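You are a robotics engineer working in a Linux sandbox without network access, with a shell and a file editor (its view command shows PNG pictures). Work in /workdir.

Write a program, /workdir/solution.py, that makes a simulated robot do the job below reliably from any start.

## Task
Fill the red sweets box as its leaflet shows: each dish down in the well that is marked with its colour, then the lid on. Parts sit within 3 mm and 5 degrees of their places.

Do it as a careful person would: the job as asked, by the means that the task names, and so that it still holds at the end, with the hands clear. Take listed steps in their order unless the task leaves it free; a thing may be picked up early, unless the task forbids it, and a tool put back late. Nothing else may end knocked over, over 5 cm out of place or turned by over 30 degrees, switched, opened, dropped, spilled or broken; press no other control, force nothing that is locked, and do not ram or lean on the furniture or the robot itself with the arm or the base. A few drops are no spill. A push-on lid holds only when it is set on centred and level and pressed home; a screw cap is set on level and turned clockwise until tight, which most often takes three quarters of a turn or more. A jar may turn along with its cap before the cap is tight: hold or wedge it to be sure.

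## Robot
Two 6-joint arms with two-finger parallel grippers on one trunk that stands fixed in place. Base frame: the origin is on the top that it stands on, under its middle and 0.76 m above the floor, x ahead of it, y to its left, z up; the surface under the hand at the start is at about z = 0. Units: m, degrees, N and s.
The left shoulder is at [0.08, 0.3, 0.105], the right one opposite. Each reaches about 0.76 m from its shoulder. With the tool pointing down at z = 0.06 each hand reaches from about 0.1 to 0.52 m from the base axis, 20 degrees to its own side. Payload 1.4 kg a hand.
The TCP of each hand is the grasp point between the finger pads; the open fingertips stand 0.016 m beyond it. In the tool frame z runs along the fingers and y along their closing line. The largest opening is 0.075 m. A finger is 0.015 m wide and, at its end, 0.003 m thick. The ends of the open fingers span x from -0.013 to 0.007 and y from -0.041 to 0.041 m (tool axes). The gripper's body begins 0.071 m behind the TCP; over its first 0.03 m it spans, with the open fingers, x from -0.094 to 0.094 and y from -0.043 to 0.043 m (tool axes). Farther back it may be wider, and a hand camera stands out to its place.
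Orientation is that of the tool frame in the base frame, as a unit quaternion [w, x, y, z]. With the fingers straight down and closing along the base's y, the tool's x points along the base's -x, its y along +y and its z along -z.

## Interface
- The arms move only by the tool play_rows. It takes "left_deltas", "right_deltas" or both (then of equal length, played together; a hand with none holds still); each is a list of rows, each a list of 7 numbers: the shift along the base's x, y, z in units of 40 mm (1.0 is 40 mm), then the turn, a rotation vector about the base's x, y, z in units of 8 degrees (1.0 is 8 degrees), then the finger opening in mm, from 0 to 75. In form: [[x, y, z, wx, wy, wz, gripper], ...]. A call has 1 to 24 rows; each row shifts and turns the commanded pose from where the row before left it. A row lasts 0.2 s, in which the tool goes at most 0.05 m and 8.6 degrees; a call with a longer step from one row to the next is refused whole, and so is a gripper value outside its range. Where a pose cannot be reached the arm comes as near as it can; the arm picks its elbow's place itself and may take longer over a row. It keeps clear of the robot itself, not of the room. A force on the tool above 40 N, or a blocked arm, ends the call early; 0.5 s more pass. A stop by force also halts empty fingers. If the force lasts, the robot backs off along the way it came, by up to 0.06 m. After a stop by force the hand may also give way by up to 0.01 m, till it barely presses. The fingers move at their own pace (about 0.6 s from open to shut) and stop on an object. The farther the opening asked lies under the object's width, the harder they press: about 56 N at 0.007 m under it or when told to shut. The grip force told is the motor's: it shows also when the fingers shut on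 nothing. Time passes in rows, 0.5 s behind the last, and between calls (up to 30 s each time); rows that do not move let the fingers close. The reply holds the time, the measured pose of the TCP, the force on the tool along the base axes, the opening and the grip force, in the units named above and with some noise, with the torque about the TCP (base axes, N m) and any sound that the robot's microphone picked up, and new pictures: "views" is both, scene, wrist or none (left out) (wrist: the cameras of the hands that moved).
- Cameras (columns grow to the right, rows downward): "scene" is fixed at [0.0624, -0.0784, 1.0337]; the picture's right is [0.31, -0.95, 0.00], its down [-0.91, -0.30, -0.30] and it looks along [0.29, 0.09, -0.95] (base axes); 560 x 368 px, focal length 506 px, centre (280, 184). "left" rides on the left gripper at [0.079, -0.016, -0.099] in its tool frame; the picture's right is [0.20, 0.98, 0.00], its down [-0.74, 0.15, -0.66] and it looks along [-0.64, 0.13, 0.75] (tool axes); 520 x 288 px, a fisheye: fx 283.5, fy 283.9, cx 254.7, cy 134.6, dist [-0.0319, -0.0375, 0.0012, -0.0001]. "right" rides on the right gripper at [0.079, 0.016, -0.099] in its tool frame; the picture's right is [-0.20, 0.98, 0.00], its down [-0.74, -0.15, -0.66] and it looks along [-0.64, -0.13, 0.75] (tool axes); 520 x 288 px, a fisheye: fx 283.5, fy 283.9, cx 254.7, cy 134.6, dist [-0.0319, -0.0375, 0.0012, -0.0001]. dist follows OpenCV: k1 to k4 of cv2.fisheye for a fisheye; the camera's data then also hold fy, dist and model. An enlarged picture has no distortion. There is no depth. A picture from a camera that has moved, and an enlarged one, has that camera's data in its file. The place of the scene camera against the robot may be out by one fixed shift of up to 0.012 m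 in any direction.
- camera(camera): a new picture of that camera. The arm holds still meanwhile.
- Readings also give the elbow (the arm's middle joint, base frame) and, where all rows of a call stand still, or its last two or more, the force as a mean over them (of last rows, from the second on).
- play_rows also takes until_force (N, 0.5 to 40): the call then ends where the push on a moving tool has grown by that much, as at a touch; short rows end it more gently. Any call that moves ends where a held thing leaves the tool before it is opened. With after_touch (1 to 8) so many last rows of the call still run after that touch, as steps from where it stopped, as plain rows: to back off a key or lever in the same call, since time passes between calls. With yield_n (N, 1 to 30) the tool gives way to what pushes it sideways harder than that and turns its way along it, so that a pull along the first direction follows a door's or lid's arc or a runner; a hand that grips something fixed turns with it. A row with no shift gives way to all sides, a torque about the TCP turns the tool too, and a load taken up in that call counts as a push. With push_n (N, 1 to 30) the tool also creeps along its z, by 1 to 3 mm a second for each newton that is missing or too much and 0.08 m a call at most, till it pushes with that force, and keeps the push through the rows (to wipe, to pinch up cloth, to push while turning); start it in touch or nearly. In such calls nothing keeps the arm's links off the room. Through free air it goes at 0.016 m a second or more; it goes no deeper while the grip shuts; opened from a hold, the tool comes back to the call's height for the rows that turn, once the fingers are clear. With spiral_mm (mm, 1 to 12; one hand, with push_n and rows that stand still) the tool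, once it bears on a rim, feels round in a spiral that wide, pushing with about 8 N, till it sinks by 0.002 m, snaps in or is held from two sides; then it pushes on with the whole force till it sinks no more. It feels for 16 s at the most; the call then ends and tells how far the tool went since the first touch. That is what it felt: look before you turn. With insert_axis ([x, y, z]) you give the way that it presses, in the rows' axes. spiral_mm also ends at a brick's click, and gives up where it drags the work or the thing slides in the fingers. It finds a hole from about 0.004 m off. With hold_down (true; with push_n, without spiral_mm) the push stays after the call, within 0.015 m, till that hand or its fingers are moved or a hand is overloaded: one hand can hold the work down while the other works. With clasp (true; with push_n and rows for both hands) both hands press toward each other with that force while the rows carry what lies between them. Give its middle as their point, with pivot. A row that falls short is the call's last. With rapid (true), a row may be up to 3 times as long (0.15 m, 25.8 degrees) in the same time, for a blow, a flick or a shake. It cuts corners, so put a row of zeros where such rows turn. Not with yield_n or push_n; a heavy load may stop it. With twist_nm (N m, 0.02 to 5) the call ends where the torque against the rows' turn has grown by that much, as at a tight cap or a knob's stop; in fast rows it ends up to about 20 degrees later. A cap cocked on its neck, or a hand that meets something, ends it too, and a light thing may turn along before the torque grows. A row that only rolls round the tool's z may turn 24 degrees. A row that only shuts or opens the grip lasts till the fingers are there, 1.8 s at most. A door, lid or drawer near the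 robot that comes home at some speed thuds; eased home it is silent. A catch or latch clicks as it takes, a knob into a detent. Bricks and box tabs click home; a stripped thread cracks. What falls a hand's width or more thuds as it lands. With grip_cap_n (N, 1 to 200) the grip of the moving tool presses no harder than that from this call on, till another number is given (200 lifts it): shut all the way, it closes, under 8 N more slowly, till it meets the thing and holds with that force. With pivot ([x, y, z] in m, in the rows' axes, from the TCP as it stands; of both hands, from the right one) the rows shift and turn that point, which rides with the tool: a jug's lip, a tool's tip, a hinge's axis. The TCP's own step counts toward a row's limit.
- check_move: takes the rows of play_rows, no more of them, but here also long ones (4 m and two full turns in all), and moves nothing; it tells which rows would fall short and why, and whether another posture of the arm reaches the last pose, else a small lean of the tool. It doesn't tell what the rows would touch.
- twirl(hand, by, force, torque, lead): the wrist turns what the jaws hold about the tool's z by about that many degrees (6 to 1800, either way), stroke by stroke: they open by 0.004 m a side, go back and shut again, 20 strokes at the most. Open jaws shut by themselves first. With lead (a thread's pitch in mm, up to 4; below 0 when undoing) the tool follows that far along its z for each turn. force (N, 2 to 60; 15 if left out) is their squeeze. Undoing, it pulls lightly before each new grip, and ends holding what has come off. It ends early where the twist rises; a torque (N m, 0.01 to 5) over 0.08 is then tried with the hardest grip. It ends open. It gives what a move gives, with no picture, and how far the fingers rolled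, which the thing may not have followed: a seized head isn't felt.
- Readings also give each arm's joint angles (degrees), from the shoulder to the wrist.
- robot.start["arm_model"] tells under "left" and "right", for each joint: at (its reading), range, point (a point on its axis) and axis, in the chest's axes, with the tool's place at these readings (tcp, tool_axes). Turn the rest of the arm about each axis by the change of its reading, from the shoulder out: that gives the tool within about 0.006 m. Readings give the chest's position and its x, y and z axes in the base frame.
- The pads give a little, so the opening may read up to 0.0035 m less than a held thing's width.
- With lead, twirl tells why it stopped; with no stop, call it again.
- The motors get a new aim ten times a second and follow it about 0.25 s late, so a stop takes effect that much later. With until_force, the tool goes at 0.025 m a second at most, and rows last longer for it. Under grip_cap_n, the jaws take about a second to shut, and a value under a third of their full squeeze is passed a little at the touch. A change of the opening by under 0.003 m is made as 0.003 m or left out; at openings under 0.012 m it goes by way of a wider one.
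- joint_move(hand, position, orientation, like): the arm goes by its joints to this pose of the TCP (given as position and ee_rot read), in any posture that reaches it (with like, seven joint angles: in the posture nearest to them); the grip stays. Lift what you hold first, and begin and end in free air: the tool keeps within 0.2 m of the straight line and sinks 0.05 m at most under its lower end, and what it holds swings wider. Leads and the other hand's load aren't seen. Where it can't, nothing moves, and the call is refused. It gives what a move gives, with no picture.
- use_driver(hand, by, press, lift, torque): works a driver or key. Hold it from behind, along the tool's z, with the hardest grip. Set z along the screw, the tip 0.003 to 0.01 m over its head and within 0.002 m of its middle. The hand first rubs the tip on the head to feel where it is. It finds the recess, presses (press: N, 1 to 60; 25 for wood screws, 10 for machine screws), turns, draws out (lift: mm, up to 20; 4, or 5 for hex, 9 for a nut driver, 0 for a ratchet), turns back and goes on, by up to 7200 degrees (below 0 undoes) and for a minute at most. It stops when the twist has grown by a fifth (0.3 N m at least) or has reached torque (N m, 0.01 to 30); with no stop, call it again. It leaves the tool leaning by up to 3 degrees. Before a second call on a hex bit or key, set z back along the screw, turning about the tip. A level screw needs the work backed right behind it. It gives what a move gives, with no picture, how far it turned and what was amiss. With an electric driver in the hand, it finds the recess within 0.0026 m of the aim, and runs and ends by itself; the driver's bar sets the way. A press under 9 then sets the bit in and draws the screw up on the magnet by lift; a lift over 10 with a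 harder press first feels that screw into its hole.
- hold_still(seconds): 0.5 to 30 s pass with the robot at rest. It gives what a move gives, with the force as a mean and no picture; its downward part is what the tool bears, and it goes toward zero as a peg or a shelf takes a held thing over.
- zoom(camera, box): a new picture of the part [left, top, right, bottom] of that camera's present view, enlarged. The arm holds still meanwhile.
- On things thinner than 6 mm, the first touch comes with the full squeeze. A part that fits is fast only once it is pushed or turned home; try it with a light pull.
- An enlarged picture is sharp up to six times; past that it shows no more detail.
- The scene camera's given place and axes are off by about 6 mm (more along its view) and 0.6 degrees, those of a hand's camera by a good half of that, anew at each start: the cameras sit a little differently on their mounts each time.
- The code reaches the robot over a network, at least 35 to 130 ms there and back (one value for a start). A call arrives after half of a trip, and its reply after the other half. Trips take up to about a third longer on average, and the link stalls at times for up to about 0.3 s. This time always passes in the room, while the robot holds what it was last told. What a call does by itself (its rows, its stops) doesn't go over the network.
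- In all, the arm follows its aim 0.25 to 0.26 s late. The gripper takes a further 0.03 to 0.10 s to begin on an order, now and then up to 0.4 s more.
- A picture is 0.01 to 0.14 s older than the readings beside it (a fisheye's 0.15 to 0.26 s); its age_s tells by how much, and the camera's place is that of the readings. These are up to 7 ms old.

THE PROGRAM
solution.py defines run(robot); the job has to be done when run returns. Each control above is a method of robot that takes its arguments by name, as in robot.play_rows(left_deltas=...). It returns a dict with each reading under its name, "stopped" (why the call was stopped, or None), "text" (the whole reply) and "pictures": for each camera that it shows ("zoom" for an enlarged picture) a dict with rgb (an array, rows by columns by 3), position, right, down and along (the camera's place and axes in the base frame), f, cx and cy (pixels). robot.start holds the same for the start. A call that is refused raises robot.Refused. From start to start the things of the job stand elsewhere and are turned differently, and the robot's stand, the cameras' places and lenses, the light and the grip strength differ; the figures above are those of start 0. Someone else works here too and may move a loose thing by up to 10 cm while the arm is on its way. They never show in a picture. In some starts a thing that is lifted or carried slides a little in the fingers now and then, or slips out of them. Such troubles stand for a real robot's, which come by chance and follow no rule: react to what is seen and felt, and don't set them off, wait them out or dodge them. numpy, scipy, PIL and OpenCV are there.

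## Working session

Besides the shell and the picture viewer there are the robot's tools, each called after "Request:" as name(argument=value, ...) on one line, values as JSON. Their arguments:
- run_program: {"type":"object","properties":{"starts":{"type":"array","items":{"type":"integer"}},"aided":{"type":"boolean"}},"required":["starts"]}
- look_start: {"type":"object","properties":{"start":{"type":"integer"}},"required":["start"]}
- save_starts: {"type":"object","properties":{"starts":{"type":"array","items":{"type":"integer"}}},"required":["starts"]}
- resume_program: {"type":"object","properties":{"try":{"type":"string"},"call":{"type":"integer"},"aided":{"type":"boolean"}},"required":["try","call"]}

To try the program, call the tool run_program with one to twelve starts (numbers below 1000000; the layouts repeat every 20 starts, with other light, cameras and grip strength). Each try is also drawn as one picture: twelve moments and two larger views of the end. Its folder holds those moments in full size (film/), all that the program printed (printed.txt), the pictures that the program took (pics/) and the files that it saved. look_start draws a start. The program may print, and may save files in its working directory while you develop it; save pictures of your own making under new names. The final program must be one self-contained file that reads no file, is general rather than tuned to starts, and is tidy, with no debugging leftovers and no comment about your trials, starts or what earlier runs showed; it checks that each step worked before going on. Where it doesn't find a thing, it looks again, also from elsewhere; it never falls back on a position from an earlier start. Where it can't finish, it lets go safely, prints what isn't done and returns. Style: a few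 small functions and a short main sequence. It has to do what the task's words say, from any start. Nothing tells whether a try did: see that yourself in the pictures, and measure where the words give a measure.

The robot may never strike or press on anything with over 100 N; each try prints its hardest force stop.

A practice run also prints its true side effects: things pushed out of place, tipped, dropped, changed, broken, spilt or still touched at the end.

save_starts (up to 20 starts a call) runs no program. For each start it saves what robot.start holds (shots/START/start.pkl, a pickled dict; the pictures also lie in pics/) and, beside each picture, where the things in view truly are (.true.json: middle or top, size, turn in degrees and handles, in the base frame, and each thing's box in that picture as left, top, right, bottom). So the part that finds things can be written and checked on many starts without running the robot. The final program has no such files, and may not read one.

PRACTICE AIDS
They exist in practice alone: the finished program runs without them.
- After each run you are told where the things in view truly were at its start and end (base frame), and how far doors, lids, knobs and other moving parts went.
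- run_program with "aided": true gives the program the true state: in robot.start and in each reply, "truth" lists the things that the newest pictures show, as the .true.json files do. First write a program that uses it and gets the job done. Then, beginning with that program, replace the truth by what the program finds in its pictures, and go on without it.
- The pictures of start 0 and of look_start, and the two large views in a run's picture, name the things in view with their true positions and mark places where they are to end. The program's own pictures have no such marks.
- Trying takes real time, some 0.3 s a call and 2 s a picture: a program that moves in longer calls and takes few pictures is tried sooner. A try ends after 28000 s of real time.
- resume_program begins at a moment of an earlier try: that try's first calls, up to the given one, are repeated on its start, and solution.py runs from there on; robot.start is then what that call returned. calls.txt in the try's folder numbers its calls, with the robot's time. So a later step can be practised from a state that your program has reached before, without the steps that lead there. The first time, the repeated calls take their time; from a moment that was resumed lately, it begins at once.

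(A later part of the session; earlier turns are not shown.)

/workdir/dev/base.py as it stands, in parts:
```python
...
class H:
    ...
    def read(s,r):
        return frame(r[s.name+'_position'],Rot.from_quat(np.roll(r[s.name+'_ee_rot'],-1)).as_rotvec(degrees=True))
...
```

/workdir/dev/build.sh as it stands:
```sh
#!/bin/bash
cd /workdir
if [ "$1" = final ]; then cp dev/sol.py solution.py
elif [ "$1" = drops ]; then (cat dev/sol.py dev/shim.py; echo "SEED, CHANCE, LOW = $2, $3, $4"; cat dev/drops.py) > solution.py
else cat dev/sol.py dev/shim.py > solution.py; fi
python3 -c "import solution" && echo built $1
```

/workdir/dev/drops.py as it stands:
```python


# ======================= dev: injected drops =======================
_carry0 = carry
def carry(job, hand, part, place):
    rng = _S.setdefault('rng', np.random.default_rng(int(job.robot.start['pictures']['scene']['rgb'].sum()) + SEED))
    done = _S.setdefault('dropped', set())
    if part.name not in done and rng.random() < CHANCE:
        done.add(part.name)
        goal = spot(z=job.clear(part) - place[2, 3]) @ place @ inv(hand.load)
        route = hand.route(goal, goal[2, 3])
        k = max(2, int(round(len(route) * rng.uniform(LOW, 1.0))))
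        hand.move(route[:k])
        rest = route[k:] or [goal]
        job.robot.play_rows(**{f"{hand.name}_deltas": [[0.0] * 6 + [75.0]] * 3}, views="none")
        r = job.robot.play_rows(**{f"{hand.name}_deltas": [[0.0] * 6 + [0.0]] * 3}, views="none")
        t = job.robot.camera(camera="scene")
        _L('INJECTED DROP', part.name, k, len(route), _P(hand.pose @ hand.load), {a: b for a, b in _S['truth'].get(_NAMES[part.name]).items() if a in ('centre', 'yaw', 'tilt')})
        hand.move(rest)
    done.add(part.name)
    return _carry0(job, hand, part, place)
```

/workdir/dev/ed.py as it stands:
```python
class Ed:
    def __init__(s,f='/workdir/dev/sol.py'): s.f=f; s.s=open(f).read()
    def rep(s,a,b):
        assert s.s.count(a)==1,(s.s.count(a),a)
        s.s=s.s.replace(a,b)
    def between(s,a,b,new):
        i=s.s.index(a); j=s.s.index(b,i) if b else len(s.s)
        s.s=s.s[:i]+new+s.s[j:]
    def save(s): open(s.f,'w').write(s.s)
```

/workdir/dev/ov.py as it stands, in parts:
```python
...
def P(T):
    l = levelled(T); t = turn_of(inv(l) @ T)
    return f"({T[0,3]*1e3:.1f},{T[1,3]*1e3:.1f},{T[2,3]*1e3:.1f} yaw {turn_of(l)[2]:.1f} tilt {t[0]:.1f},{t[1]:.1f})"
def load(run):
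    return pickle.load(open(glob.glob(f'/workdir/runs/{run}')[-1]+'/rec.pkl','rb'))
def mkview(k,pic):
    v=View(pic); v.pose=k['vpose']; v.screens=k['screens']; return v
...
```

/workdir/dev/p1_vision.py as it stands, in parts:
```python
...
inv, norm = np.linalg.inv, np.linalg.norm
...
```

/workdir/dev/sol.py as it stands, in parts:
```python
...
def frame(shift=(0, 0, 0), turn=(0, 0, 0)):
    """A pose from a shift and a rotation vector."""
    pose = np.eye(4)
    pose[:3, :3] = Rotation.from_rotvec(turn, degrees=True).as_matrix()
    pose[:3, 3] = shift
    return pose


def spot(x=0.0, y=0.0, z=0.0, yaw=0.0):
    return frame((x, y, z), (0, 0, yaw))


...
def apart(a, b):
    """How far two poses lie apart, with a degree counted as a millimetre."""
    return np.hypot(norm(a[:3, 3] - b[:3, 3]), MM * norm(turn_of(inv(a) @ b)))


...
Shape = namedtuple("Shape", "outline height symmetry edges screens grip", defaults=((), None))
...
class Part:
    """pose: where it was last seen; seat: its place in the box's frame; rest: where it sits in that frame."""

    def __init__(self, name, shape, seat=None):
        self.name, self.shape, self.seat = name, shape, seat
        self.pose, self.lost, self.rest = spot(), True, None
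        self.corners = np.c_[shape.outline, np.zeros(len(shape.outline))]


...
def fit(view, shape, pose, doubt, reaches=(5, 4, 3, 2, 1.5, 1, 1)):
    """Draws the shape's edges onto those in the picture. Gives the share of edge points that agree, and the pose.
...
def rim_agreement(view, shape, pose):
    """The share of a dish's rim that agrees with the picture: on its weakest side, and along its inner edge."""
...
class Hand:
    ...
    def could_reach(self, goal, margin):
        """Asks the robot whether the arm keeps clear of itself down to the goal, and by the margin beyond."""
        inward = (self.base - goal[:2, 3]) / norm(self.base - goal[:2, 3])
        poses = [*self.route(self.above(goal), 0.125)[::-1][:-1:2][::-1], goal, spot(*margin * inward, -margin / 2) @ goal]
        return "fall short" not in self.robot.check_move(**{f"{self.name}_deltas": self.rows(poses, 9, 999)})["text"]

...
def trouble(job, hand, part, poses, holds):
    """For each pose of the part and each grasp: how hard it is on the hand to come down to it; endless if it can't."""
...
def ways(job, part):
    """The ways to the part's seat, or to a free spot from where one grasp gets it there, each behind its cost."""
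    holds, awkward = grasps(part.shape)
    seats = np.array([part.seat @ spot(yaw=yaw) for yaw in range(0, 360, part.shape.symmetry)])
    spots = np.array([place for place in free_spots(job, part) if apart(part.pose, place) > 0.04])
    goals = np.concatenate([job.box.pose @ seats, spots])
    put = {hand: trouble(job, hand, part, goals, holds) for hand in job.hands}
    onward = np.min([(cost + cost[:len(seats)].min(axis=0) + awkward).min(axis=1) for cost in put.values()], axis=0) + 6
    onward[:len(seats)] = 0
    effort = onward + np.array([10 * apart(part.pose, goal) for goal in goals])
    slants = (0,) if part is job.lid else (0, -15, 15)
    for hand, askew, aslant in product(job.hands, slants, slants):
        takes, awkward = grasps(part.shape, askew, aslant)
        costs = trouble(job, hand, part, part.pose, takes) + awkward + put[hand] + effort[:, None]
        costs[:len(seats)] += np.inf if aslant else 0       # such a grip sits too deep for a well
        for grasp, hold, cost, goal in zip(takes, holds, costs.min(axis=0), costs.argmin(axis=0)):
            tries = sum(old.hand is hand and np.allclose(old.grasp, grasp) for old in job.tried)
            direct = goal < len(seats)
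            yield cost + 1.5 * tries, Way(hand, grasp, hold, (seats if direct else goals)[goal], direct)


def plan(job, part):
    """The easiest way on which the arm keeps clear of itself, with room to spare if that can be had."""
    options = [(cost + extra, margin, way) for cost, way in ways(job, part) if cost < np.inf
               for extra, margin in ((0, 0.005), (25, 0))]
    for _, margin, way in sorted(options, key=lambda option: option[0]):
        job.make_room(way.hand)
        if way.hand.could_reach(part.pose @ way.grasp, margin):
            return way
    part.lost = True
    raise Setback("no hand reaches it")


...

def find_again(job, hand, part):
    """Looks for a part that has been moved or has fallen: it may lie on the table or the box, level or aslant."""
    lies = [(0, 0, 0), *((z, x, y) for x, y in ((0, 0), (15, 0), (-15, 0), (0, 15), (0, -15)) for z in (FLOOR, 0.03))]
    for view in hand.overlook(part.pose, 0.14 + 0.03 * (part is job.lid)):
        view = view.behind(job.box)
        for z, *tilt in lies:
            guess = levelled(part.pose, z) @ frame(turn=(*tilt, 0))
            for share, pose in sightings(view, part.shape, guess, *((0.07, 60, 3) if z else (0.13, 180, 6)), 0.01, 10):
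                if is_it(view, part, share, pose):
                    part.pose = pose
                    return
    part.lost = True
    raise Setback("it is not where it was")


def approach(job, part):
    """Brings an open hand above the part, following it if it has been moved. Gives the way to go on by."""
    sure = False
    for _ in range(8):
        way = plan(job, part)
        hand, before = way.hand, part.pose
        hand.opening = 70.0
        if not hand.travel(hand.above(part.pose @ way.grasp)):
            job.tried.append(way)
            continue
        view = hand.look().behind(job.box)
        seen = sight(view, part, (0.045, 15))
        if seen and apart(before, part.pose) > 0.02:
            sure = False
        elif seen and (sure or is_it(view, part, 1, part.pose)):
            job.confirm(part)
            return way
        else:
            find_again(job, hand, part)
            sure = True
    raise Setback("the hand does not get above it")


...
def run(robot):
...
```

```bash
cd /workdir; cat dev/ov.py; ls runs/022_start156 runs/022_start156/pics | head -30; sed -n 150,176p runs/022_start156/log.txt | cut -c1-220; sed -n 226,262p runs/022_start156/log.txt | cut -c1-220
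```

```text
import sys,pickle,glob
sys.path.insert(0,'/workdir/dev')
from sol import *
import sol
np.set_printoptions(precision=1,suppress=True,linewidth=200)
def P(T):
    l = levelled(T); t = turn_of(inv(l) @ T)
    return f"({T[0,3]*1e3:.1f},{T[1,3]*1e3:.1f},{T[2,3]*1e3:.1f} yaw {turn_of(l)[2]:.1f} tilt {t[0]:.1f},{t[1]:.1f})"
def load(run):
    return pickle.load(open(glob.glob(f'/workdir/runs/{run}')[-1]+'/rec.pkl','rb'))
def mkview(k,pic):
    v=View(pic); v.pose=k['vpose']; v.screens=k['screens']; return v
def canvas(v,k): return cv2.resize(v.picture['rgb'][:,:,::-1],None,fx=k,fy=k,interpolation=cv2.INTER_CUBIC)
def dots(im,uv,k,col,r=1):
    for p in (uv+.5)*k-.5: cv2.circle(im,tuple(np.round(p*16).astype(int).tolist()),int(r*16),col,-1,cv2.LINE_AA,4)
def show(im,v,shape,pose,k,r=1.2):
    pts,out,ch,fac,vg=visible_edges(v,shape,pose)
    if len(pts)==0: return im
    off,ac,sc=edge_offsets(v,pose,pts,out,ch,MM+vg[:,2])
    good=np.abs(off-np.clip(np.nanmedian(off),-1,1))<1.3*(np.maximum(.3*MM*sc,.6)+vg[:,2]*sc*.6)
    uv=v.pixels(carried(pose,pts))
    dots(im,uv[good],k,(255,255,0),r); dots(im,uv[~good&~fac],k,(255,0,255),r); dots(im,uv[~good&fac],k,(255,0,0),r)
    return im
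def sheet(ims,cols,path='/workdir/tmp/a.png'):
    h=max(i.shape[0] for i in ims); w=max(i.shape[1] for i in ims)
    ims=[cv2.copyMakeBorder(i,0,h-i.shape[0],0,w-i.shape[1],0) for i in ims]
    while len(ims)%cols: ims.append(ims[0]*0)
    cv2.imwrite(path,np.vstack([np.hstack(ims[i:i+cols]) for i in range(0,len(ims),cols)]))
if __name__=='__main__':
    rec=load(sys.argv[1]); k=float(sys.argv[2]); ims=[]
    for n in map(int,sys.argv[3:]):
        im=None
        for name,a,pic in rec:
            if name=='sight' and a['n']==n:
                v=mkview(a,pic)
                if im is None: im=canvas(v,k)
                if a['shape']: show(im,v,Shape(*a['shape']),a['pose'],k,1.2 if k>1.4 else .8)
        if im is None:
            r=[r for name,a,r in rec if name!='sight'][n]; im=canvas(View(list(r['pictures'].values())[0]),k)
        cv2.putText(im,str(n),(5,20),0,.7,(0,255,255),2); ims.append(im)
    sheet(ims,max(1,int(1600/(520*k))))
runs/022_start156:
calls.txt
film
film.png
log.txt
pics
printed.txt
rec.pkl
solution.py

runs/022_start156/pics:
000_left.json
000_left.png
000_right.json
000_right.png
000_scene.json
000_scene.png
001_left.json
001_left.png
002_right.json
002_right.png
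006_scene.json
006_scene.png
007_zoom.json
007_zoom.png
008_zoom.json
008_zoom.png
009_zoom.json
009_zoom.png
010_zoom.json
  [157 244s] sight orange True (367.3,223.8,-0.6 yaw -1.0 tilt 0.7,-0.4) shares 1.00  
  [157 244s] is_it orange True rim 1.00 1.00 [0.58, 0.68, 0.03]
  [157 244s] > pick_up 
    [157 244s] > steer 
      [158 244s] sight orange True (367.9,223.8,0.5 yaw -0.9 tilt 0.7,-0.5) shares 1.00  
      [159 247s] left 2 rows d [  5.8  12.1 -39.3] [0.3 0.2 0. ] -> [368.4 218.8  65.3] F [-1.1, -0.2, -0.5] gap 0.0704 {'until_force': 15} 
      [160 247s] sight orange True (367.4,224.4,-0.4 yaw -0.9 tilt 0.6,-0.3) shares 1.00  
    [161 249s] left 2 rows d [ -1.3   1.3 -30.3] [-0.  -0.3 -0.1] -> [367.5 220.1  37.4] F [-0.8, 0.0, 0.2] gap 0.0704 {'until_force': 12} 
    [162 250s] left 3 rows d [0. 0. 0.] [0. 0. 0.] -> [367.3 220.   37.2] F [1.1, -0.3, 2.7] gap 0.0553  
    [163 251s] left 3 rows d [ 0.  -0.  70.4] [-0.  0.  0.] -> [367.2 221.5 105. ] F [-0.4, -0.8, 0.1] gap 0.0561  
      [164 251s] sight orange True (367.5,225.4,68.2 yaw -0.8 tilt 0.7,-0.3) shares 0.83 0.83 0.83 0.83 0.65  
    [164 251s] < watch_load reset (367.5,225.4,68.2 yaw -0.8 tilt 0.7,-0.3)
  [164 251s] > lower_into_box 
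    [165 252s] left 24 rows d [ -70.9 -196.6    1.8] [   0.7   -4.4 -161.2] -> [367.4 221.  106.5] F [-1.7, 0.1, -1.9] gap 0.0  stopped in row 1 (left hand): the held thing left the tool; the commanded pose is now the me
    [165 252s] ! SETBACK lower_into_box it slipped out of the fingers
  [165 252s] ! SETBACK bring it slipped out of the fingers
[166 253s] left 1 rows d [0.  0.  0.2] [-0. -0. -0.] -> [367.5 220.8 106.6] F [1.1, 0.5, -1.1] gap 0.0  
[167 254s] left 3 rows d [0. 0. 0.] [0. 0. 0.] -> [367.5 220.8 106.6] F [0.8, 0.0, 0.1] gap 0.01  
[168 255s] left 2 rows d [ 0.  0. 50.] [-0. -0.  0.] -> [367.5 220.9 155.6] F [-1.3, 0.2, -1.0] gap 0.01  
[168 255s] > find_again 
  [169 260s] left 17 rows d [-77.3  22.9 -12.2] [   6.5  -11.2 -102.4] -> [289.9 243.9 144.6] F [0.3, -0.6, -0.2] gap 0.0746  
[170 260s] < find_again ('(370.3,222.2,-0.9 yaw -3.4 tilt 0.5,-0.5)', None)
[170 260s] > check_seat 
  [171 260s] sight orange True (370.4,222.2,-1.0 yaw -3.4 tilt 0.5,-0.5) shares 1.00  
  [171 260s] sight box True (355.0,-1.2,-3.8 yaw 0.3 tilt 0.7,-0.2) shares 0.98  
  [171 260s] ! SETBACK check_seat it is not seen in its seat
[171 260s] > bring orange
[205 291s] left 2 rows d [ 0.  -0.  41.4] [ 0. -0.  0.] -> [279.1 -12.4 103.6] F [0.1, 0.0, -2.5] gap 0.0551  
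[205 291s] > set_down 
  [206 293s] left 9 rows d [-105.8   13.     2.4] [ 2.8  1.2 30.8] -> [171.6   0.7 108.1] F [-0.4, 0.0, -1.8] gap 0.0551  
  [208 297s] left 3 rows d [ -0.3  -0.4 -77.1] [ 0.8 -0.5 -0. ] -> [169.8   2.   48.6] F [-0.3, 1.5, 1.6] gap 0.0551 {'until_force': 8} stopped in row 3 (left hand): the force on the tool changed by as much as was asked;
  [209 298s] left 3 rows d [0. 0. 0.] [0. 0. 0.] -> [170.1   0.6  48.5] F [-0.7, 1.0, 0.6] gap 0.0649  
  [210 299s] left 2 rows d [ 0.  0. 50.] [ 0. -0.  0.] -> [171.5  -1.1  95.6] F [0.5, 0.0, -1.3] gap 0.0649  
[210 299s] > bring orange
    [211 305s] left 24 rows d [ 66.6 392.1  47.8] [ 2.1  6.8 97.7] -> [236.8 391.7 145. ] F [-1.6, -0.7, -1.4] gap 0.0649  
    [212 307s] left 9 rows d [-118.1   59.     0. ] [-1.9  1.1 32.6] -> [121.2 451.2 145.3] F [-0.8, 0.4, 0.8] gap 0.0649  
  [213 307s] < plan right direct=True grasp yaw -90 lean -0 goal (-64.3,0.0,12.0 yaw 180.0 tilt 0.0,0.0)
  [214 313s] right 24 rows d [ 54.6 315.4 -13.4] [  0.2  -0.8 131.5] -> [ 173.1 -134.   130.3] F [0.2, -0.1, 0.3] gap 0.0704  
  [215 315s] right 9 rows d [  9.3 118.3 -23. ] [-1.4 -1.9 58.4] -> [181.5 -17.  107.6] F [1.1, 0.0, -0.7] gap 0.0704  
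  [216 315s] sight orange True (168.8,22.1,1.6 yaw -147.0 tilt -1.4,-0.2) shares 0.39 1.00 0.76 0.80 0.78  
  [217 315s] < plan right direct=True grasp yaw -90 lean -0 goal (-64.3,0.0,12.0 yaw 180.0 tilt 0.0,0.0)
  [218 316s] right 1 rows d [-0.6 21.4  0.9] [0.9 0.9 3.5] -> [181.1   3.6 108.1] F [-0.4, -2.5, -0.3] gap 0.0704  
  [219 316s] sight orange True (168.1,24.4,3.7 yaw -146.7 tilt -1.4,-0.2) shares 1.00  
  [219 316s] is_it orange True rim 1.00 1.00 [0.58, 0.76, 0.02]
  [219 316s] > pick_up 
    [219 316s] > steer 
      [220 316s] sight orange True (168.7,22.1,3.3 yaw -146.9 tilt -1.4,-0.2) shares 1.00  
      [221 319s] right 2 rows d [ -9.8  14.6 -37.3] [-0.9 -0.7  0.2] -> [171.3  18.5  71.6] F [-0.3, 0.4, 0.9] gap 0.0704 {'until_force': 15} 
      [222 319s] sight orange True (169.1,23.2,2.7 yaw -146.9 tilt -1.1,-0.5) shares 0.98  
    [223 321s] right 2 rows d [  0.6   1.  -31.5] [-0.4 -0.3 -0.7] -> [171.6  21.3  41.5] F [-0.3, 0.6, -0.1] gap 0.0704 {'until_force': 12} 
    [224 322s] right 3 rows d [0. 0. 0.] [0. 0. 0.] -> [171.9  20.3  40.4] F [-0.1, 0.6, -0.1] gap 0.0553  
    [225 324s] right 3 rows d [ 0.  -0.  67.3] [0. 0. 0.] -> [173.9  20.3 105.7] F [-1.0, -0.2, -1.8] gap 0.0553  
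      [226 324s] sight orange True (171.5,24.0,69.1 yaw -147.0 tilt -1.7,0.4) shares 0.87  
    [226 324s] < watch_load reset (171.5,24.0,69.1 yaw -147.0 tilt -1.7,0.4)
  [226 324s] > lower_into_box 
    [227 326s] right 9 rows d [110.7 -30.3   1.1] [ -1.1   0.3 -33.1] -> [285.4  -8.4 106.7] F [-0.4, -1.9, -1.9] gap 0.0553  
      [228 326s] sight orange True (285.4,-5.0,70.0 yaw 179.9 tilt 0.1,0.4) shares 0.89  
    [228 326s] sight box True (348.2,18.2,-0.7 yaw 3.9 tilt 0.7,-0.5) shares 0.34 0.57 0.64 0.48 0.55 0.93 0.93 0.93 0.93 REL (-0.7,17.9,59.4 yaw -4.0 tilt 0.7,-0.2) 
    [229 328s] right 1 rows d [-1.7 17.4 -1.3] [ 0.6 -0.3  4.1] -> [283.    9.2 105.9] F [-0.6, -2.3, -2.1] gap 0.0553  
    [229 328s] > steer 
        [230 328s] sight orange True (283.0,12.8,69.3 yaw -176.5 tilt -0.4,0.8) shares 0.85  
      [230 328s] sight box True (348.4,19.3,0.5 yaw 4.0 tilt 0.9,-0.5) shares 0.92 REL (0.8,0.7,57.3 yaw -0.4 tilt 0.3,0.3) 
      [231 329s] right 1 rows d [  1.1   1.  -21.3] [0.3 0.3 0.5] -> [283.  10.  84.] F [0.5, 0.2, -0.4] gap 0.0553 {'until_force': 15} 
        [232 329s] sight orange True (283.0,13.7,47.4 yaw -176.0 tilt -0.6,0.8) shares 0.88  
```

```bash
cd /workdir; python3 dev/ov.py 022_start156 1.5 181 184 191 203 207 226
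```

```text
(no output)
```

View /workdir/tmp/a.png

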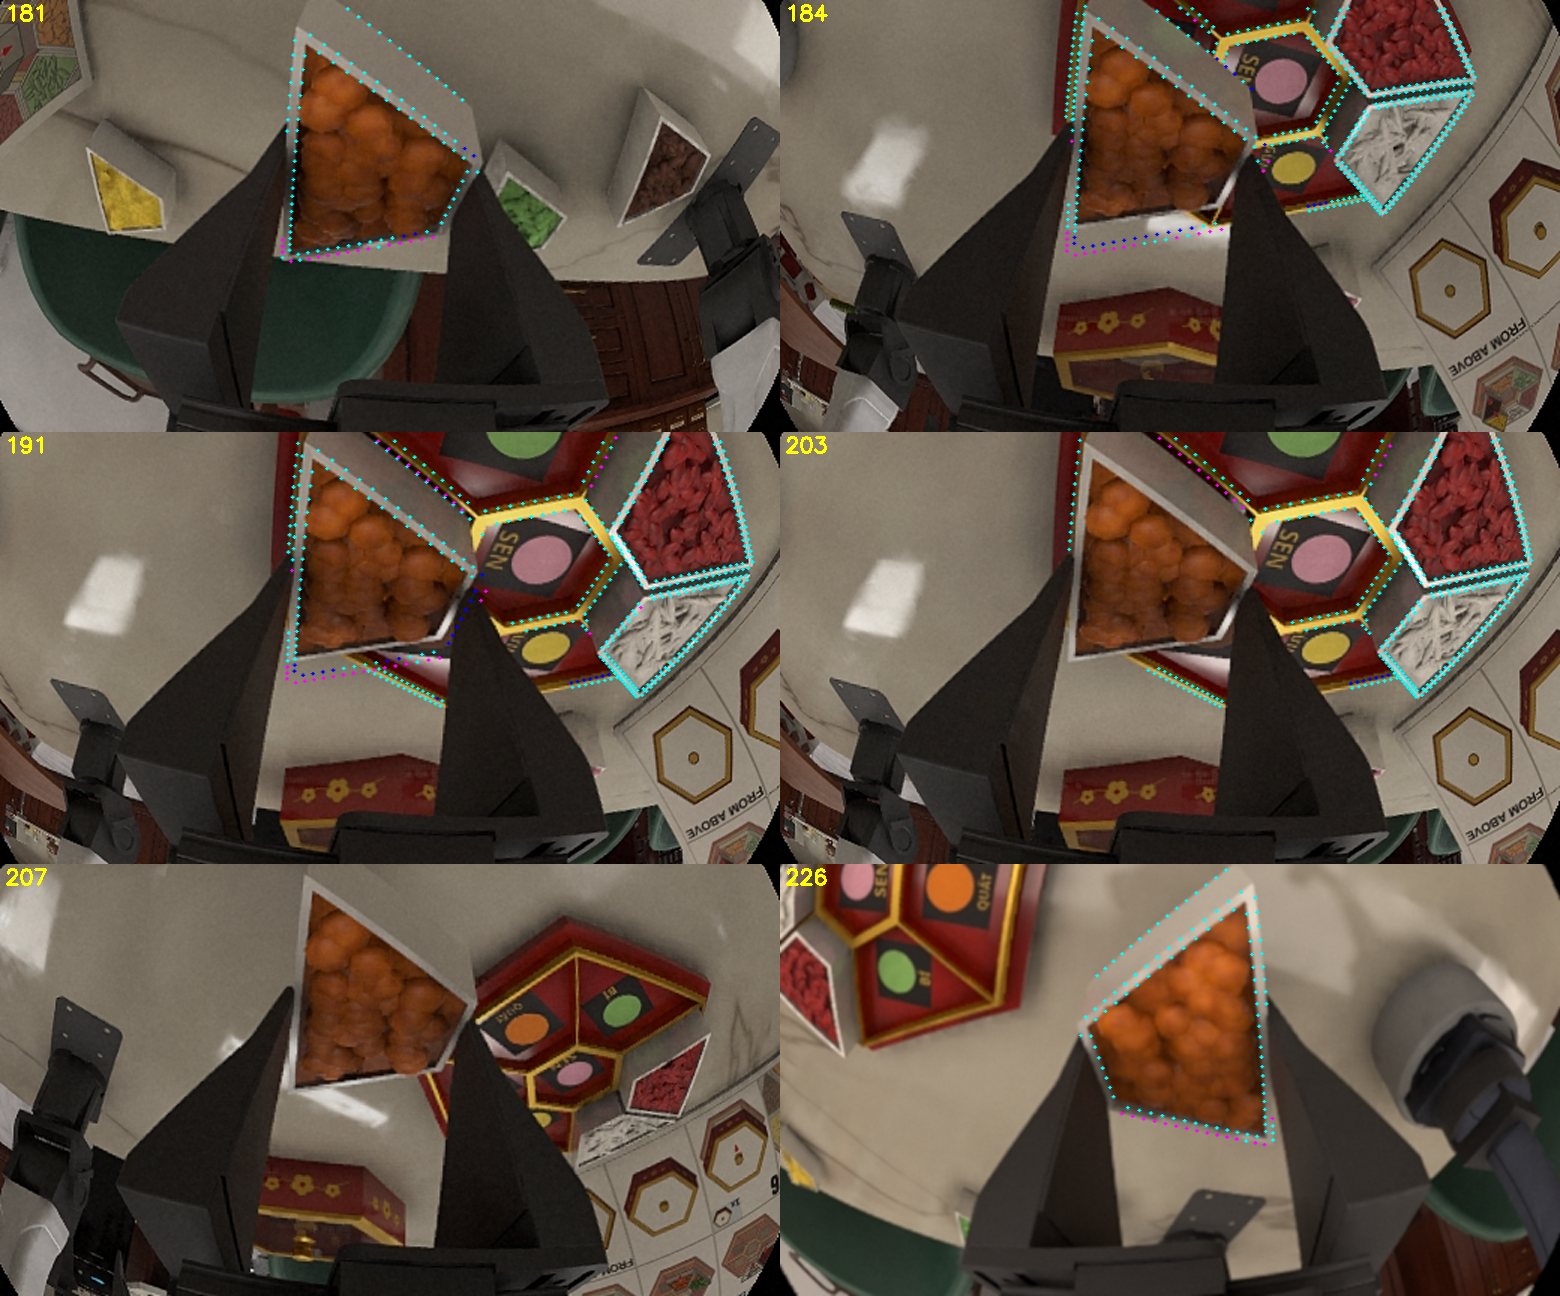

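```bash
cd /workdir; cat > dev/slide.py <<'EOF'
import sys,glob,pickle
sys.path.insert(0,'/workdir/dev')
from ov import *
from multiprocessing import Pool
def work(run):
    rec=pickle.load(open(run+'/rec.pkl','rb')); out=[]
    log=open(run+'/log.txt').read()
    for name,a,pic in rec:
        if name=='sight' and a['shape'] and a['name'] not in('box',) and a['ok'] and a['pose'][2,3]>0.02:
            v=mkview(a,pic); sh=Shape(*a['shape'])
            d=(0.005,0.005,0.005,3,3,3)
            s0,p0=fit(v,sh,a['pose'],d,(1,1))
            fs=[fit(v,sh,spot(z=z)@a['pose'],d) for z in (-.004,-.008,-.012,-.016,.005)]
            s1,p1=max(fs,key=lambda f:f[0])
            ra=rim_agreement(v,sh,a['pose']) if a['name']!='lid' else (1,1)
            rb=rim_agreement(v,sh,p1) if a['name']!='lid' else (1,1)
            out.append((run[-12:],a['n'],a['name'],s0,s1,apart(p1,a['pose'])*1e3,*ra,*rb,P(inv(a['pose'])@p1)))
    return out
if __name__=='__main__':
    runs=sorted(glob.glob('/workdir/runs/02[12]_*'))
    with Pool(8) as p: res=sum(p.map(work,runs),[])
    pickle.dump(res,open('/workdir/tmp/slide.pkl','wb'))
    print(len(res))
    for r in res:
        if r[5]>2 and r[4]>r[3]-.02: print(r[0],r[1],r[2],' '.join(f'{x:.2f}' for x in r[3:10]),r[10])
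    a=np.array([r[3:10] for r in res]); print(np.percentile(a,[1,5,25,50,75],axis=0).round(2).tolist())
EOF
nproc; time OMP_NUM_THREADS=1 python3 dev/slide.py
```

```text
2
869
021_start112 54 white 0.76 0.85 10.10 0.61 0.89 0.57 0.42 (-1.2,-5.5,-7.5 yaw 0.7 tilt 3.7,0.9)
021_start112 56 white 0.74 0.84 10.16 0.61 0.89 0.62 0.44 (-1.2,-5.6,-7.5 yaw 0.8 tilt 3.7,1.0)
021_start112 169 yellow 0.84 0.85 18.08 0.46 1.00 0.27 0.73 (1.3,-2.2,-17.9 yaw -0.0 tilt -0.6,0.6)
021_start112 261 pink 0.77 0.89 4.09 0.12 0.94 0.40 0.77 (-1.5,-0.3,3.6 yaw 0.2 tilt 0.4,-1.1)
021_start113 65 white 0.88 0.90 6.17 0.50 0.84 0.25 0.51 (2.8,-1.4,-4.9 yaw 0.9 tilt 1.7,-0.7)
021_start113 67 white 0.89 0.92 5.87 0.71 0.85 0.56 0.55 (2.6,-1.3,-4.7 yaw 0.9 tilt 1.7,-0.5)
021_start113 68 white 0.91 0.92 5.84 0.68 0.87 0.50 0.55 (2.5,-1.3,-4.7 yaw 0.8 tilt 1.7,-0.4)
021_start113 141 yellow 0.88 0.90 7.81 0.52 0.98 0.25 0.84 (2.0,3.0,-3.8 yaw 0.0 tilt 4.6,-3.6)
021_start113 143 yellow 0.86 0.86 4.11 0.44 0.98 0.48 0.89 (-0.1,-0.3,4.1 yaw -0.0 tilt 0.1,-0.2)
021_start114 72 white 0.86 0.88 6.24 0.64 0.95 0.00 0.60 (2.7,-1.4,-5.1 yaw 0.7 tilt 1.7,-0.2)
021_start114 74 white 0.82 0.86 6.52 0.50 0.89 0.12 0.52 (2.9,-1.4,-5.2 yaw 1.0 tilt 1.8,-0.6)
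021_start114 156 yellow 0.80 0.82 4.09 0.00 0.87 0.46 1.00 (1.4,0.4,-3.8 yaw -0.0 tilt 0.4,-0.1)
021_start114 218 pink 0.86 0.88 2.29 0.46 0.97 0.42 0.89 (-0.8,-0.4,2.0 yaw 0.2 tilt 0.1,-0.5)
021_start115 124 white 0.84 0.85 4.63 0.75 0.91 0.17 0.61 (1.6,0.7,-2.7 yaw 1.6 tilt 2.9,-0.2)
021_start115 305 pink 0.78 0.78 3.30 0.00 0.94 0.46 0.89 (-1.2,-0.4,2.9 yaw 0.1 tilt 0.2,-0.9)
021_start115 309 pink 0.79 0.88 6.89 0.25 0.87 0.00 0.61 (-2.6,-0.6,6.1 yaw -0.0 tilt 0.7,-1.6)
021_start116 161 white 0.87 0.87 8.09 0.71 0.87 0.40 0.60 (3.3,-3.6,-6.5 yaw 0.2 tilt 0.3,-0.0)
021_start119 57 white 0.86 0.93 3.97 0.79 0.95 0.75 0.89 (-1.1,3.1,1.7 yaw 0.9 tilt 1.2,-0.3)
021_start119 59 white 0.91 0.92 3.96 0.75 0.98 0.75 0.87 (-1.2,3.0,1.8 yaw 0.7 tilt 1.0,-0.2)
021_start120 104 white 0.86 0.89 9.80 0.50 0.91 0.72 0.36 (-0.5,-4.6,-8.0 yaw 1.2 tilt 3.1,-0.3)
021_start120 106 white 0.81 0.86 6.07 0.46 0.98 0.00 0.59 (2.4,-1.4,-5.0 yaw 0.7 tilt 1.9,-0.2)
021_start120 189 green 0.85 0.86 2.47 0.65 0.96 0.58 0.91 (1.0,-0.1,-1.0 yaw -0.2 tilt -0.5,-2.0)
021_start122 278 pink 0.83 0.88 3.10 0.12 1.00 0.33 0.84 (-1.1,-0.4,2.7 yaw 0.2 tilt 0.3,-0.9)
021_start122 280 pink 0.81 0.83 3.04 0.25 1.00 0.00 0.97 (-1.2,-0.3,2.7 yaw 0.0 tilt 0.3,-0.8)
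021_start124 78 white 0.73 0.78 4.09 0.26 0.76 0.61 0.61 (1.1,-0.3,-2.8 yaw -0.8 tilt -2.6,0.5)
021_start124 80 white 0.81 0.89 4.70 0.44 0.89 0.50 0.71 (1.6,-0.8,-2.6 yaw -1.8 tilt -3.0,-0.5)
021_start124 82 white 0.81 0.89 4.75 0.44 0.93 0.50 0.69 (1.6,-0.8,-2.6 yaw -1.8 tilt -3.0,-0.4)
021_start124 84 white 0.79 0.86 8.76 0.50 0.91 0.62 0.56 (-1.0,4.9,-6.3 yaw -1.4 tilt -3.1,0.2)
021_start124 85 white 0.79 0.87 8.87 0.50 0.91 0.62 0.55 (-1.0,5.0,-6.4 yaw -1.5 tilt -3.1,0.2)
021_start131 56 white 0.87 0.89 12.04 0.25 0.78 0.67 0.36 (0.8,-7.8,-8.6 yaw 1.5 tilt 2.8,-0.1)
021_start131 58 white 0.78 0.82 9.37 0.57 0.89 0.50 0.35 (-1.1,-5.1,-6.6 yaw 1.9 tilt 3.6,0.4)
021_start131 84 orange 0.86 0.88 7.76 0.46 1.00 0.25 0.67 (0.5,1.7,-7.5 yaw -0.1 tilt -0.9,0.3)
022_start142 61 white 0.82 0.85 10.97 0.61 0.89 0.62 0.31 (-0.7,-5.4,-9.1 yaw 0.4 tilt 2.6,0.6)
022_start142 63 white 0.82 0.85 10.71 0.64 0.87 0.67 0.31 (-0.6,-5.3,-8.9 yaw 0.6 tilt 2.7,0.2)
022_start143 81 white 0.84 0.86 6.33 0.61 0.87 0.25 0.53 (2.4,-0.9,-5.6 yaw 0.4 tilt 1.3,-0.1)
022_start143 141 green 0.85 0.89 3.74 0.48 0.98 0.25 0.89 (-0.5,0.2,3.7 yaw -0.0 tilt 0.2,0.3)
022_start144 97 white 0.85 0.86 5.30 0.58 0.95 0.38 0.62 (1.8,-1.4,-3.8 yaw 1.4 tilt 2.4,-0.3)
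022_start144 99 white 0.88 0.89 9.66 0.75 0.91 0.74 0.38 (-0.9,-5.6,-6.9 yaw 1.5 tilt 3.3,-0.1)
022_start144 298 pink 0.69 0.71 3.64 0.00 0.76 0.00 0.32 (1.5,0.6,3.2 yaw 0.5 tilt 0.2,0.5)
022_start156 136 white 0.86 0.87 5.99 0.64 0.91 0.22 0.58 (2.1,1.4,-5.1 yaw -0.6 tilt -1.7,-0.1)
022_start156 184 orange 0.80 0.93 13.11 0.25 0.73 0.75 1.00 (0.9,3.7,-12.2 yaw -0.3 tilt -2.9,1.0)
022_start156 186 orange 0.81 0.92 12.18 0.12 0.67 0.65 0.96 (0.7,3.6,-11.3 yaw -0.2 tilt -2.6,1.0)
022_start156 188 orange 0.80 0.95 10.66 0.12 0.64 0.82 1.00 (0.7,3.2,-9.9 yaw -0.2 tilt -2.3,0.8)
022_start156 189 orange 0.80 0.96 10.24 0.24 0.67 0.86 1.00 (0.7,3.0,-9.5 yaw -0.2 tilt -2.2,0.9)
022_start156 191 orange 0.80 1.00 10.68 0.00 0.73 1.00 1.00 (0.7,2.7,-9.9 yaw -0.3 tilt -2.8,0.9)
022_start156 381 pink 0.82 0.81 3.66 0.46 0.89 0.45 0.53 (-1.3,-0.6,3.3 yaw -0.1 tilt 0.2,-0.9)
022_start156 385 pink 0.86 0.86 3.96 0.54 0.92 0.50 0.92 (1.3,0.4,-3.5 yaw -0.5 tilt -0.4,0.9)
022_start158 57 white 0.90 0.99 9.78 0.64 0.89 0.25 0.64 (0.9,0.8,-9.6 yaw -0.1 tilt -1.0,-0.6)
022_start158 59 white 0.86 0.88 2.57 0.54 0.85 0.52 0.80 (0.1,0.2,-2.5 yaw -0.0 tilt -0.3,0.0)
022_start158 79 white 0.86 0.86 5.48 0.64 0.91 0.50 0.76 (2.7,1.3,-3.7 yaw -1.5 tilt -2.1,-0.2)
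022_start158 85 white 0.82 0.89 9.08 0.68 0.91 0.70 0.55 (-0.6,5.4,-6.4 yaw -1.8 tilt -3.1,0.0)
022_start158 161 yellow 0.91 0.91 2.57 0.75 1.00 0.71 1.00 (-1.1,0.3,0.7 yaw 0.0 tilt 0.6,2.1)
022_start158 168 yellow 0.93 0.94 2.15 0.86 1.00 0.86 1.00 (-0.9,0.4,0.5 yaw 0.0 tilt 0.6,1.8)
022_start158 212 brown 0.81 0.85 7.09 0.46 1.00 0.25 0.76 (0.3,2.6,-6.4 yaw -0.1 tilt -1.5,0.6)
022_start158 238 pink 0.81 0.83 8.89 0.00 0.87 0.00 0.45 (3.3,1.0,-7.8 yaw 0.2 tilt -0.5,2.4)
022_start159 125 green 0.89 0.89 3.08 0.54 0.96 0.25 0.85 (-0.5,-0.1,3.0 yaw 0.1 tilt 0.5,0.4)
[[0.77, 0.77, 0.01, 0.0, 0.66, 0.0, 0.44], [0.81, 0.82, 0.02, 0.25, 0.85, 0.25, 0.73], [0.86, 0.86, 0.07, 0.57, 0.98, 0.57, 0.97], [0.9, 0.9, 0.14, 0.74, 1.0, 0.75, 1.0], [0.95, 0.95, 0.3, 0.86, 1.0, 0.86, 1.0]]
real	1m6.868s
user	2m8.568s
sys	0m2.431s
```

```bash
cd /workdir; cat > dev/slide2.py <<'EOF'
import sys,glob,pickle,re
sys.path.insert(0,'/workdir/dev')
from ov import *
# jumps of the held part relative to the camera
for run in sorted(glob.glob('/workdir/runs/015_*')+glob.glob('/workdir/runs/02[012]_*')):
    rec=pickle.load(open(run+'/rec.pkl','rb')); held=False; last=None
    for name,a,pic in rec:
        if name=='play_rows':
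            rows=a.get('left_deltas') or a.get('right_deltas')
            held=rows[-1][6]==0
        if name=='sight' and a['shape'] and a['name']!='box' and held:
            d=inv(a['before'])@a['pose']
            if apart(a['before'],a['pose'])>.004 or not a['ok']: print(run[-12:],a['n'],a['name'],a['ok'],P(d))
EOF
python3 dev/slide2.py
```

```text
015_start100 98 orange True (3.7,-4.3,-5.9 yaw -0.1 tilt -0.2,0.1)
015_start100 100 orange True (-3.8,3.5,-5.6 yaw 0.0 tilt -0.5,-0.1)
015_start100 102 orange True (-2.1,1.9,-3.0 yaw 0.2 tilt 0.1,0.5)
015_start100 139 green True (1.9,3.9,-0.3 yaw -14.6 tilt 0.6,0.3)
015_start101 108 orange True (0.4,0.1,-5.3 yaw -0.1 tilt 0.9,-0.8)
015_start102 54 white True (2.6,-1.2,-4.7 yaw 0.6 tilt 1.6,-0.4)
015_start102 88 orange True (-0.2,-0.2,-5.3 yaw -0.4 tilt -0.2,0.4)
015_start102 326 lid True (-3.0,-0.6,0.3 yaw 0.0 tilt -1.7,2.4)
015_start103 53 white True (2.0,-1.1,-5.9 yaw 0.2 tilt 1.2,0.3)
015_start103 60 white True (-2.4,1.7,6.1 yaw -0.1 tilt -0.7,-0.1)
015_start103 62 white True (-1.6,1.1,4.1 yaw -0.2 tilt -0.6,0.1)
015_start104 67 white True (-0.2,1.2,-5.6 yaw -0.3 tilt 1.9,0.2)
015_start104 168 green True (-1.3,-5.7,1.1 yaw -14.2 tilt 0.3,0.1)
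015_start105 135 green True (-0.4,-2.6,0.5 yaw -0.1 tilt -2.6,-3.9)
015_start105 176 yellow True (0.7,-1.8,0.6 yaw 0.2 tilt -2.3,-3.2)
015_start105 179 yellow True (-1.7,1.5,0.6 yaw 0.2 tilt 2.5,3.7)
015_start105 186 yellow True (1.7,-1.3,-0.7 yaw -0.2 tilt -2.3,-3.5)
015_start106 156 yellow True (2.8,-2.4,-1.2 yaw -13.9 tilt 0.1,0.3)
015_start107 65 white True (0.1,-0.3,-4.0 yaw -0.1 tilt -0.9,-0.2)
015_start107 150 green True (-4.8,-1.0,-10.7 yaw -0.5 tilt 5.0,-1.5)
015_start107 243 brown True (0.3,-0.0,-5.6 yaw -0.2 tilt 0.9,-0.6)
015_start108 201 pink True (-1.8,-0.5,3.6 yaw -0.1 tilt 0.2,-1.0)
015_start111 65 white True (0.3,0.1,-4.1 yaw -0.2 tilt 1.6,0.1)
015_start111 68 white True (-0.5,2.0,-5.9 yaw 0.5 tilt 2.1,-0.1)
015_start111 115 green True (-0.2,0.7,-10.0 yaw -0.2 tilt 0.8,0.5)
015_start111 139 yellow True (1.1,-1.9,0.5 yaw -5.1 tilt 0.8,0.7)
/020_start11 124 orange True (1.1,-3.8,2.4 yaw 2.5 tilt 0.7,0.2)
/020_start11 166 green True (-2.9,2.1,3.2 yaw 0.7 tilt 0.9,5.5)
/020_start11 203 yellow True (-0.5,-3.4,1.9 yaw -3.5 tilt -2.8,2.3)
/020_start11 222 yellow True (-0.5,0.0,-6.2 yaw 0.2 tilt -0.5,1.5)
/020_start11 303 pink True (7.5,-5.3,0.2 yaw -0.0 tilt -9.8,-5.4)
/020_start16 26 red True (0.9,-7.6,-0.8 yaw -0.6 tilt 0.0,1.1)
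/020_start16 66 white True (3.3,-1.5,0.9 yaw 6.9 tilt 1.1,0.5)
/020_start16 68 white True (-3.9,1.8,-2.0 yaw -6.2 tilt 0.8,0.3)
/020_start16 103 white True (0.2,-0.1,-5.6 yaw -0.3 tilt 0.6,-0.1)
/020_start16 135 orange True (3.2,5.2,-3.6 yaw 2.8 tilt -1.3,-0.9)
/020_start16 218 yellow True (1.2,-2.7,-5.9 yaw -0.9 tilt 0.4,2.0)
/020_start16 276 brown True (-2.4,1.9,-0.0 yaw -7.0 tilt -1.9,-1.4)
/020_start16 322 pink False (0.0,0.0,-0.0 yaw -0.0 tilt -0.0,0.0)
/020_start16 325 pink True (-5.2,-3.3,4.0 yaw 1.1 tilt -10.7,6.7)
s/020_start2 26 red True (1.4,-3.4,-1.7 yaw 7.7 tilt 0.4,0.3)
s/020_start2 67 white True (1.7,-3.2,-1.5 yaw 5.6 tilt 0.2,1.0)
s/020_start2 112 orange True (-3.8,1.6,-3.2 yaw -0.1 tilt -0.4,-0.2)
s/020_start2 165 green True (-0.6,-1.6,-2.2 yaw 2.9 tilt -4.8,-5.4)
s/020_start2 167 green True (1.7,1.0,0.9 yaw 1.3 tilt 1.8,-3.9)
s/020_start2 208 yellow True (3.1,-3.4,-2.3 yaw 5.4 tilt 0.2,0.6)
s/020_start2 250 brown True (3.8,2.0,-0.8 yaw 2.1 tilt 3.0,-6.1)
s/020_start2 300 pink True (3.8,5.0,-0.5 yaw -5.0 tilt 3.2,1.7)
s/020_start2 302 pink True (-3.3,0.2,0.8 yaw 1.5 tilt 0.5,1.9)
s/020_start4 28 red True (-3.0,0.5,0.3 yaw 0.4 tilt 1.4,2.5)
s/020_start4 30 red True (-0.1,0.2,-3.1 yaw -0.1 tilt -1.1,5.4)
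s/020_start4 78 white True (-1.8,1.7,1.7 yaw 1.3 tilt 2.3,3.6)
s/020_start4 190 green True (0.7,-6.6,0.6 yaw 0.6 tilt 0.2,1.0)
s/020_start4 230 yellow True (-0.9,-2.2,-4.4 yaw 0.7 tilt 0.6,3.5)
s/020_start4 232 yellow True (-3.1,1.1,2.6 yaw -0.6 tilt 0.4,5.6)
s/020_start4 283 brown True (-2.0,1.0,-0.4 yaw -2.2 tilt -1.4,4.3)
s/020_start4 330 pink True (0.3,-6.3,2.3 yaw 4.6 tilt -10.1,4.7)
021_start114 156 yellow True (-1.5,-1.0,4.7 yaw -0.1 tilt 0.3,0.1)
021_start114 159 yellow True (1.1,0.4,-3.8 yaw 0.1 tilt 0.4,0.5)
021_start116 133 red True (0.2,-0.7,-5.0 yaw -0.5 tilt -1.2,-0.4)
021_start116 315 pink True (-1.2,-0.1,-5.3 yaw -0.1 tilt 0.4,0.3)
021_start118 39 red True (0.2,-0.0,-10.5 yaw -0.0 tilt 1.7,-0.2)
021_start118 65 white True (0.8,1.1,-6.9 yaw -0.3 tilt -0.5,-0.4)
021_start118 190 yellow True (-0.3,-0.6,-6.7 yaw 0.0 tilt -1.7,0.6)
021_start119 147 yellow True (2.2,3.0,1.3 yaw 0.7 tilt 1.8,-1.1)
021_start120 108 white True (2.7,-1.6,-5.2 yaw 0.9 tilt 1.8,-0.5)
021_start120 110 white True (1.6,-1.2,-3.7 yaw 0.2 tilt 1.1,0.1)
021_start120 237 yellow True (2.1,-2.2,2.0 yaw 0.2 tilt -3.9,-3.8)
021_start120 244 yellow True (-2.5,2.5,0.5 yaw -0.0 tilt 4.3,5.2)
021_start120 246 yellow True (-1.9,1.8,0.2 yaw -0.0 tilt 3.0,4.0)
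021_start120 293 yellow True (-2.6,-0.9,0.3 yaw -0.4 tilt -1.8,3.1)
021_start124 28 red True (0.5,-0.2,-4.6 yaw 0.3 tilt -0.2,-1.0)
021_start124 87 white True (-0.1,-1.2,-5.4 yaw 0.1 tilt -0.5,-0.3)
021_start124 197 green True (1.1,-5.3,0.9 yaw 0.3 tilt 0.5,0.5)
022_start142 267 lid True (0.7,-1.2,-4.5 yaw -0.7 tilt -0.2,-0.9)
022_start143 79 white True (2.3,-0.8,-5.6 yaw 0.4 tilt 1.3,-0.1)
022_start143 82 white True (2.4,-0.9,-5.6 yaw 0.4 tilt 1.3,-0.1)
022_start143 265 lid True (-0.5,-2.9,0.8 yaw 3.2 tilt -1.5,0.2)
022_start144 95 white True (-2.3,0.9,-3.1 yaw 0.1 tilt 1.3,-0.2)
022_start144 300 pink True (-3.0,1.4,2.6 yaw 1.6 tilt 1.9,-0.3)
022_start144 304 pink True (3.4,-0.0,-2.6 yaw -0.5 tilt -0.9,-0.1)
022_start156 184 orange True (-1.4,-5.1,0.1 yaw 0.2 tilt -0.5,-0.2)
022_start156 385 pink True (-1.0,-0.2,-4.7 yaw 0.5 tilt 0.2,-0.3)
```

```bash
cd /workdir; cat dev/ev.py; ls runs | sed 's/_start.*//' | uniq -c | tr '\n' ' '; for r in runs/*; do [ -f $r/log.txt ] && grep -qE "REL .*\] t" $r/log.txt && echo -n "$(basename $r) "; done; df -h /workdir | tail -1
```

```text
from ov import *
NAMES = {'red': 'melon seed dish', 'white': 'coconut dish', 'orange': 'kumquat dish', 'green': 'winter melon dish', 'yellow': 'ginger dish','brown': 'tamarind dish', 'pink': 'lotus seed dish', 'lid': 'sweets box lid', 'box': 'sweets box base'}
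def shape_of(n): return sol.LID if n=='lid' else sol.MIDDLE_DISH if n=='pink' else sol.OUTER_DISH
def tpose(t,n):
    h={'lid':.0405,'pink':.023,'box':.011}.get(n,.015)
    return spot(*t['centre'][:2],t['centre'][2]-h,t['yaw']+90)
def dataset(runs):
    D=[]
    for run in runs:
        rec=load(run); truth={}; last=None
        for name,a,r in rec:
            if name!='sight':
                for t in r.get('truth') or []: truth[t['name']]=t
                if name=='play_rows': gaps={h:r[h+'_opening'] for h in ('left','right')}
                continue
            if a['name']=='box' and last and last[0]['n']==a['n'] and last[0]['name']!='box' and a['ok']:
                p=last[0]['name']; T={n:tpose(truth[f],n) for n,f in NAMES.items() if f in truth}
                if p not in T or 'box' not in T: continue
                inside={n:inv(T['box'])@T[n] for n in T if n not in ('box',p,'lid') and norm((T[n]-T['box'])[:2,3])<.08 and T[n][2,3]<.015}
                D.append(dict(run=run,n=a['n'],part=p,pic=r,vpose=a['vpose'],fingers=last[0]['screens'][:2],dish=last[0]['pose'],box=a['pose'],T=T,inside=inside,tilt=truth[NAMES[p]]['tilt'],held=min(gaps.values())<.06))
            last=(a,r)
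    return D
class J: pass
def composite(inside):
    j=J(); j.box=Part('box',sol.BOX); j.dishes=[Part(n,shape_of(n)) for n in inside]
    for d in j.dishes: Job.settle(j,d,levelled(inside[d.name],FLOOR))
    return j.box.shape
def evaluate(D,bd=(.005,.005,.002,1,1,3),dd=(.005,.005,.005,3,3,3),verbose=False,nominal=False):
    R=[]
    for d in D:
        v=View(d['pic']); v.pose=d['vpose']; v.screens=list(d['fingers']); S=shape_of(d['part'])
        ins=d['inside']
        if nominal: ins={n:min(WELLS,key=lambda w:norm(w[:2,3]-p[:2,3])) for n,p in ins.items()}
        B=composite(ins)
        v.screens+=[(pl,d['box']) for pl in B.screens]
        s1,p1=sol.fit(v,S,d['dish'],dd)
        v.screens=list(d['fingers'])+[(pl,p1) for pl in S.screens]
        s2,p2=sol.fit(v,B,levelled(d['box']),bd)
        rel=inv(p2)@p1; tr=inv(d['T']['box'])@d['T'][d['part']]; old=inv(d['box'])@d['dish']
        e=lambda rel:[*(rel[:3,3]-tr[:3,3])*1e3,(turn_of(levelled(inv(tr)@rel))[2]+30)%60-30,tilt_of(rel)-d['tilt']]
        R.append([*e(rel),s1,s2,p2[2,3]*1e3,tilt_of(p2),*e(old)]); d['p1'],d['p2'],d['B']=p1,p2,B
        if verbose: print(d['run'],d['n'],d['part'],d['held'],f"z{tr[2,3]*1e3:.0f}",np.array(R[-1][:5]),f'{s1:.2f} {s2:.2f}',np.array(R[-1][7:9]),'old',np.array(R[-1][9:]))
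    R=np.array(R); rms=np.sqrt((R**2).mean(0))
    print(f'rms xy {np.hypot(rms[0],rms[1]):.2f} max {np.hypot(R[:,0],R[:,1]).max():.2f} z {rms[2]:.2f} max {np.abs(R[:,2]).max():.1f} yaw {rms[3]:.2f} | old xy {np.hypot(rms[9],rms[10]):.2f} z {rms[11]:.2f} | shares min {R[:,5].min():.2f} {R[:,6].min():.2f} mean {R[:,5].mean():.2f} {R[:,6].mean():.2f}')
    return R
      1 002       1 003       1 004       4 005       1 006       1 007       2 008       1 009       3 010       6 011       1 012       8 013       8 014      12 015       1 016       1 017       1 018       8 019       4 020      12 021       8 022 013_start10 013_start11 013_start13 013_start15 013_start3 013_start4 013_start7 013_start9 014_start12 014_start16 014_start17 014_start18 014_start19 014_start25 020_start11 020_start16 020_start2 020_start4 /dev/vda        252G  9.7G   72G  12% /
```

```bash
cd /workdir/dev; python3 - <<'EOF'
from ed import *
e=Ed()
e.rep('''    """pose: where it was last seen; seat: its place in the box's frame; rest: where it sits in that frame."""
''','''    """pose: where it was last seen; seen_by: the same for each hand, as their readings differ;
    seat: its place in the box's frame; rest: where it sits in that frame."""
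''')
e.rep("self.pose, self.lost, self.rest = spot(), True, None","self.pose, self.seen_by, self.lost, self.rest = spot(), {}, True, None")
e.rep("costs = trouble(job, hand, part, part.pose, takes) + awkward","costs = trouble(job, hand, part, part.seen_by.get(hand, part.pose), takes) + awkward")
e.rep('''        if way.hand.could_reach(part.pose @ way.grasp, margin):
            return way
''','''        pose = part.seen_by.get(way.hand, part.pose)
        if way.hand.could_reach(pose @ way.grasp, margin):
            part.pose = pose
            return way
''')
e.rep('''    sure = False
    for _ in range(8):
        way = plan(job, part)''','''    sure, part.seen_by = False, {}
    for _ in range(8):
        way = plan(job, part)''')
e.rep('''            find_again(job, hand, part)
            sure = True
''','''            find_again(job, hand, part)
            sure = True
        part.seen_by[hand] = part.pose
''')
e.save()
EOF
cd ..; dev/build.sh
```

```text
built
```

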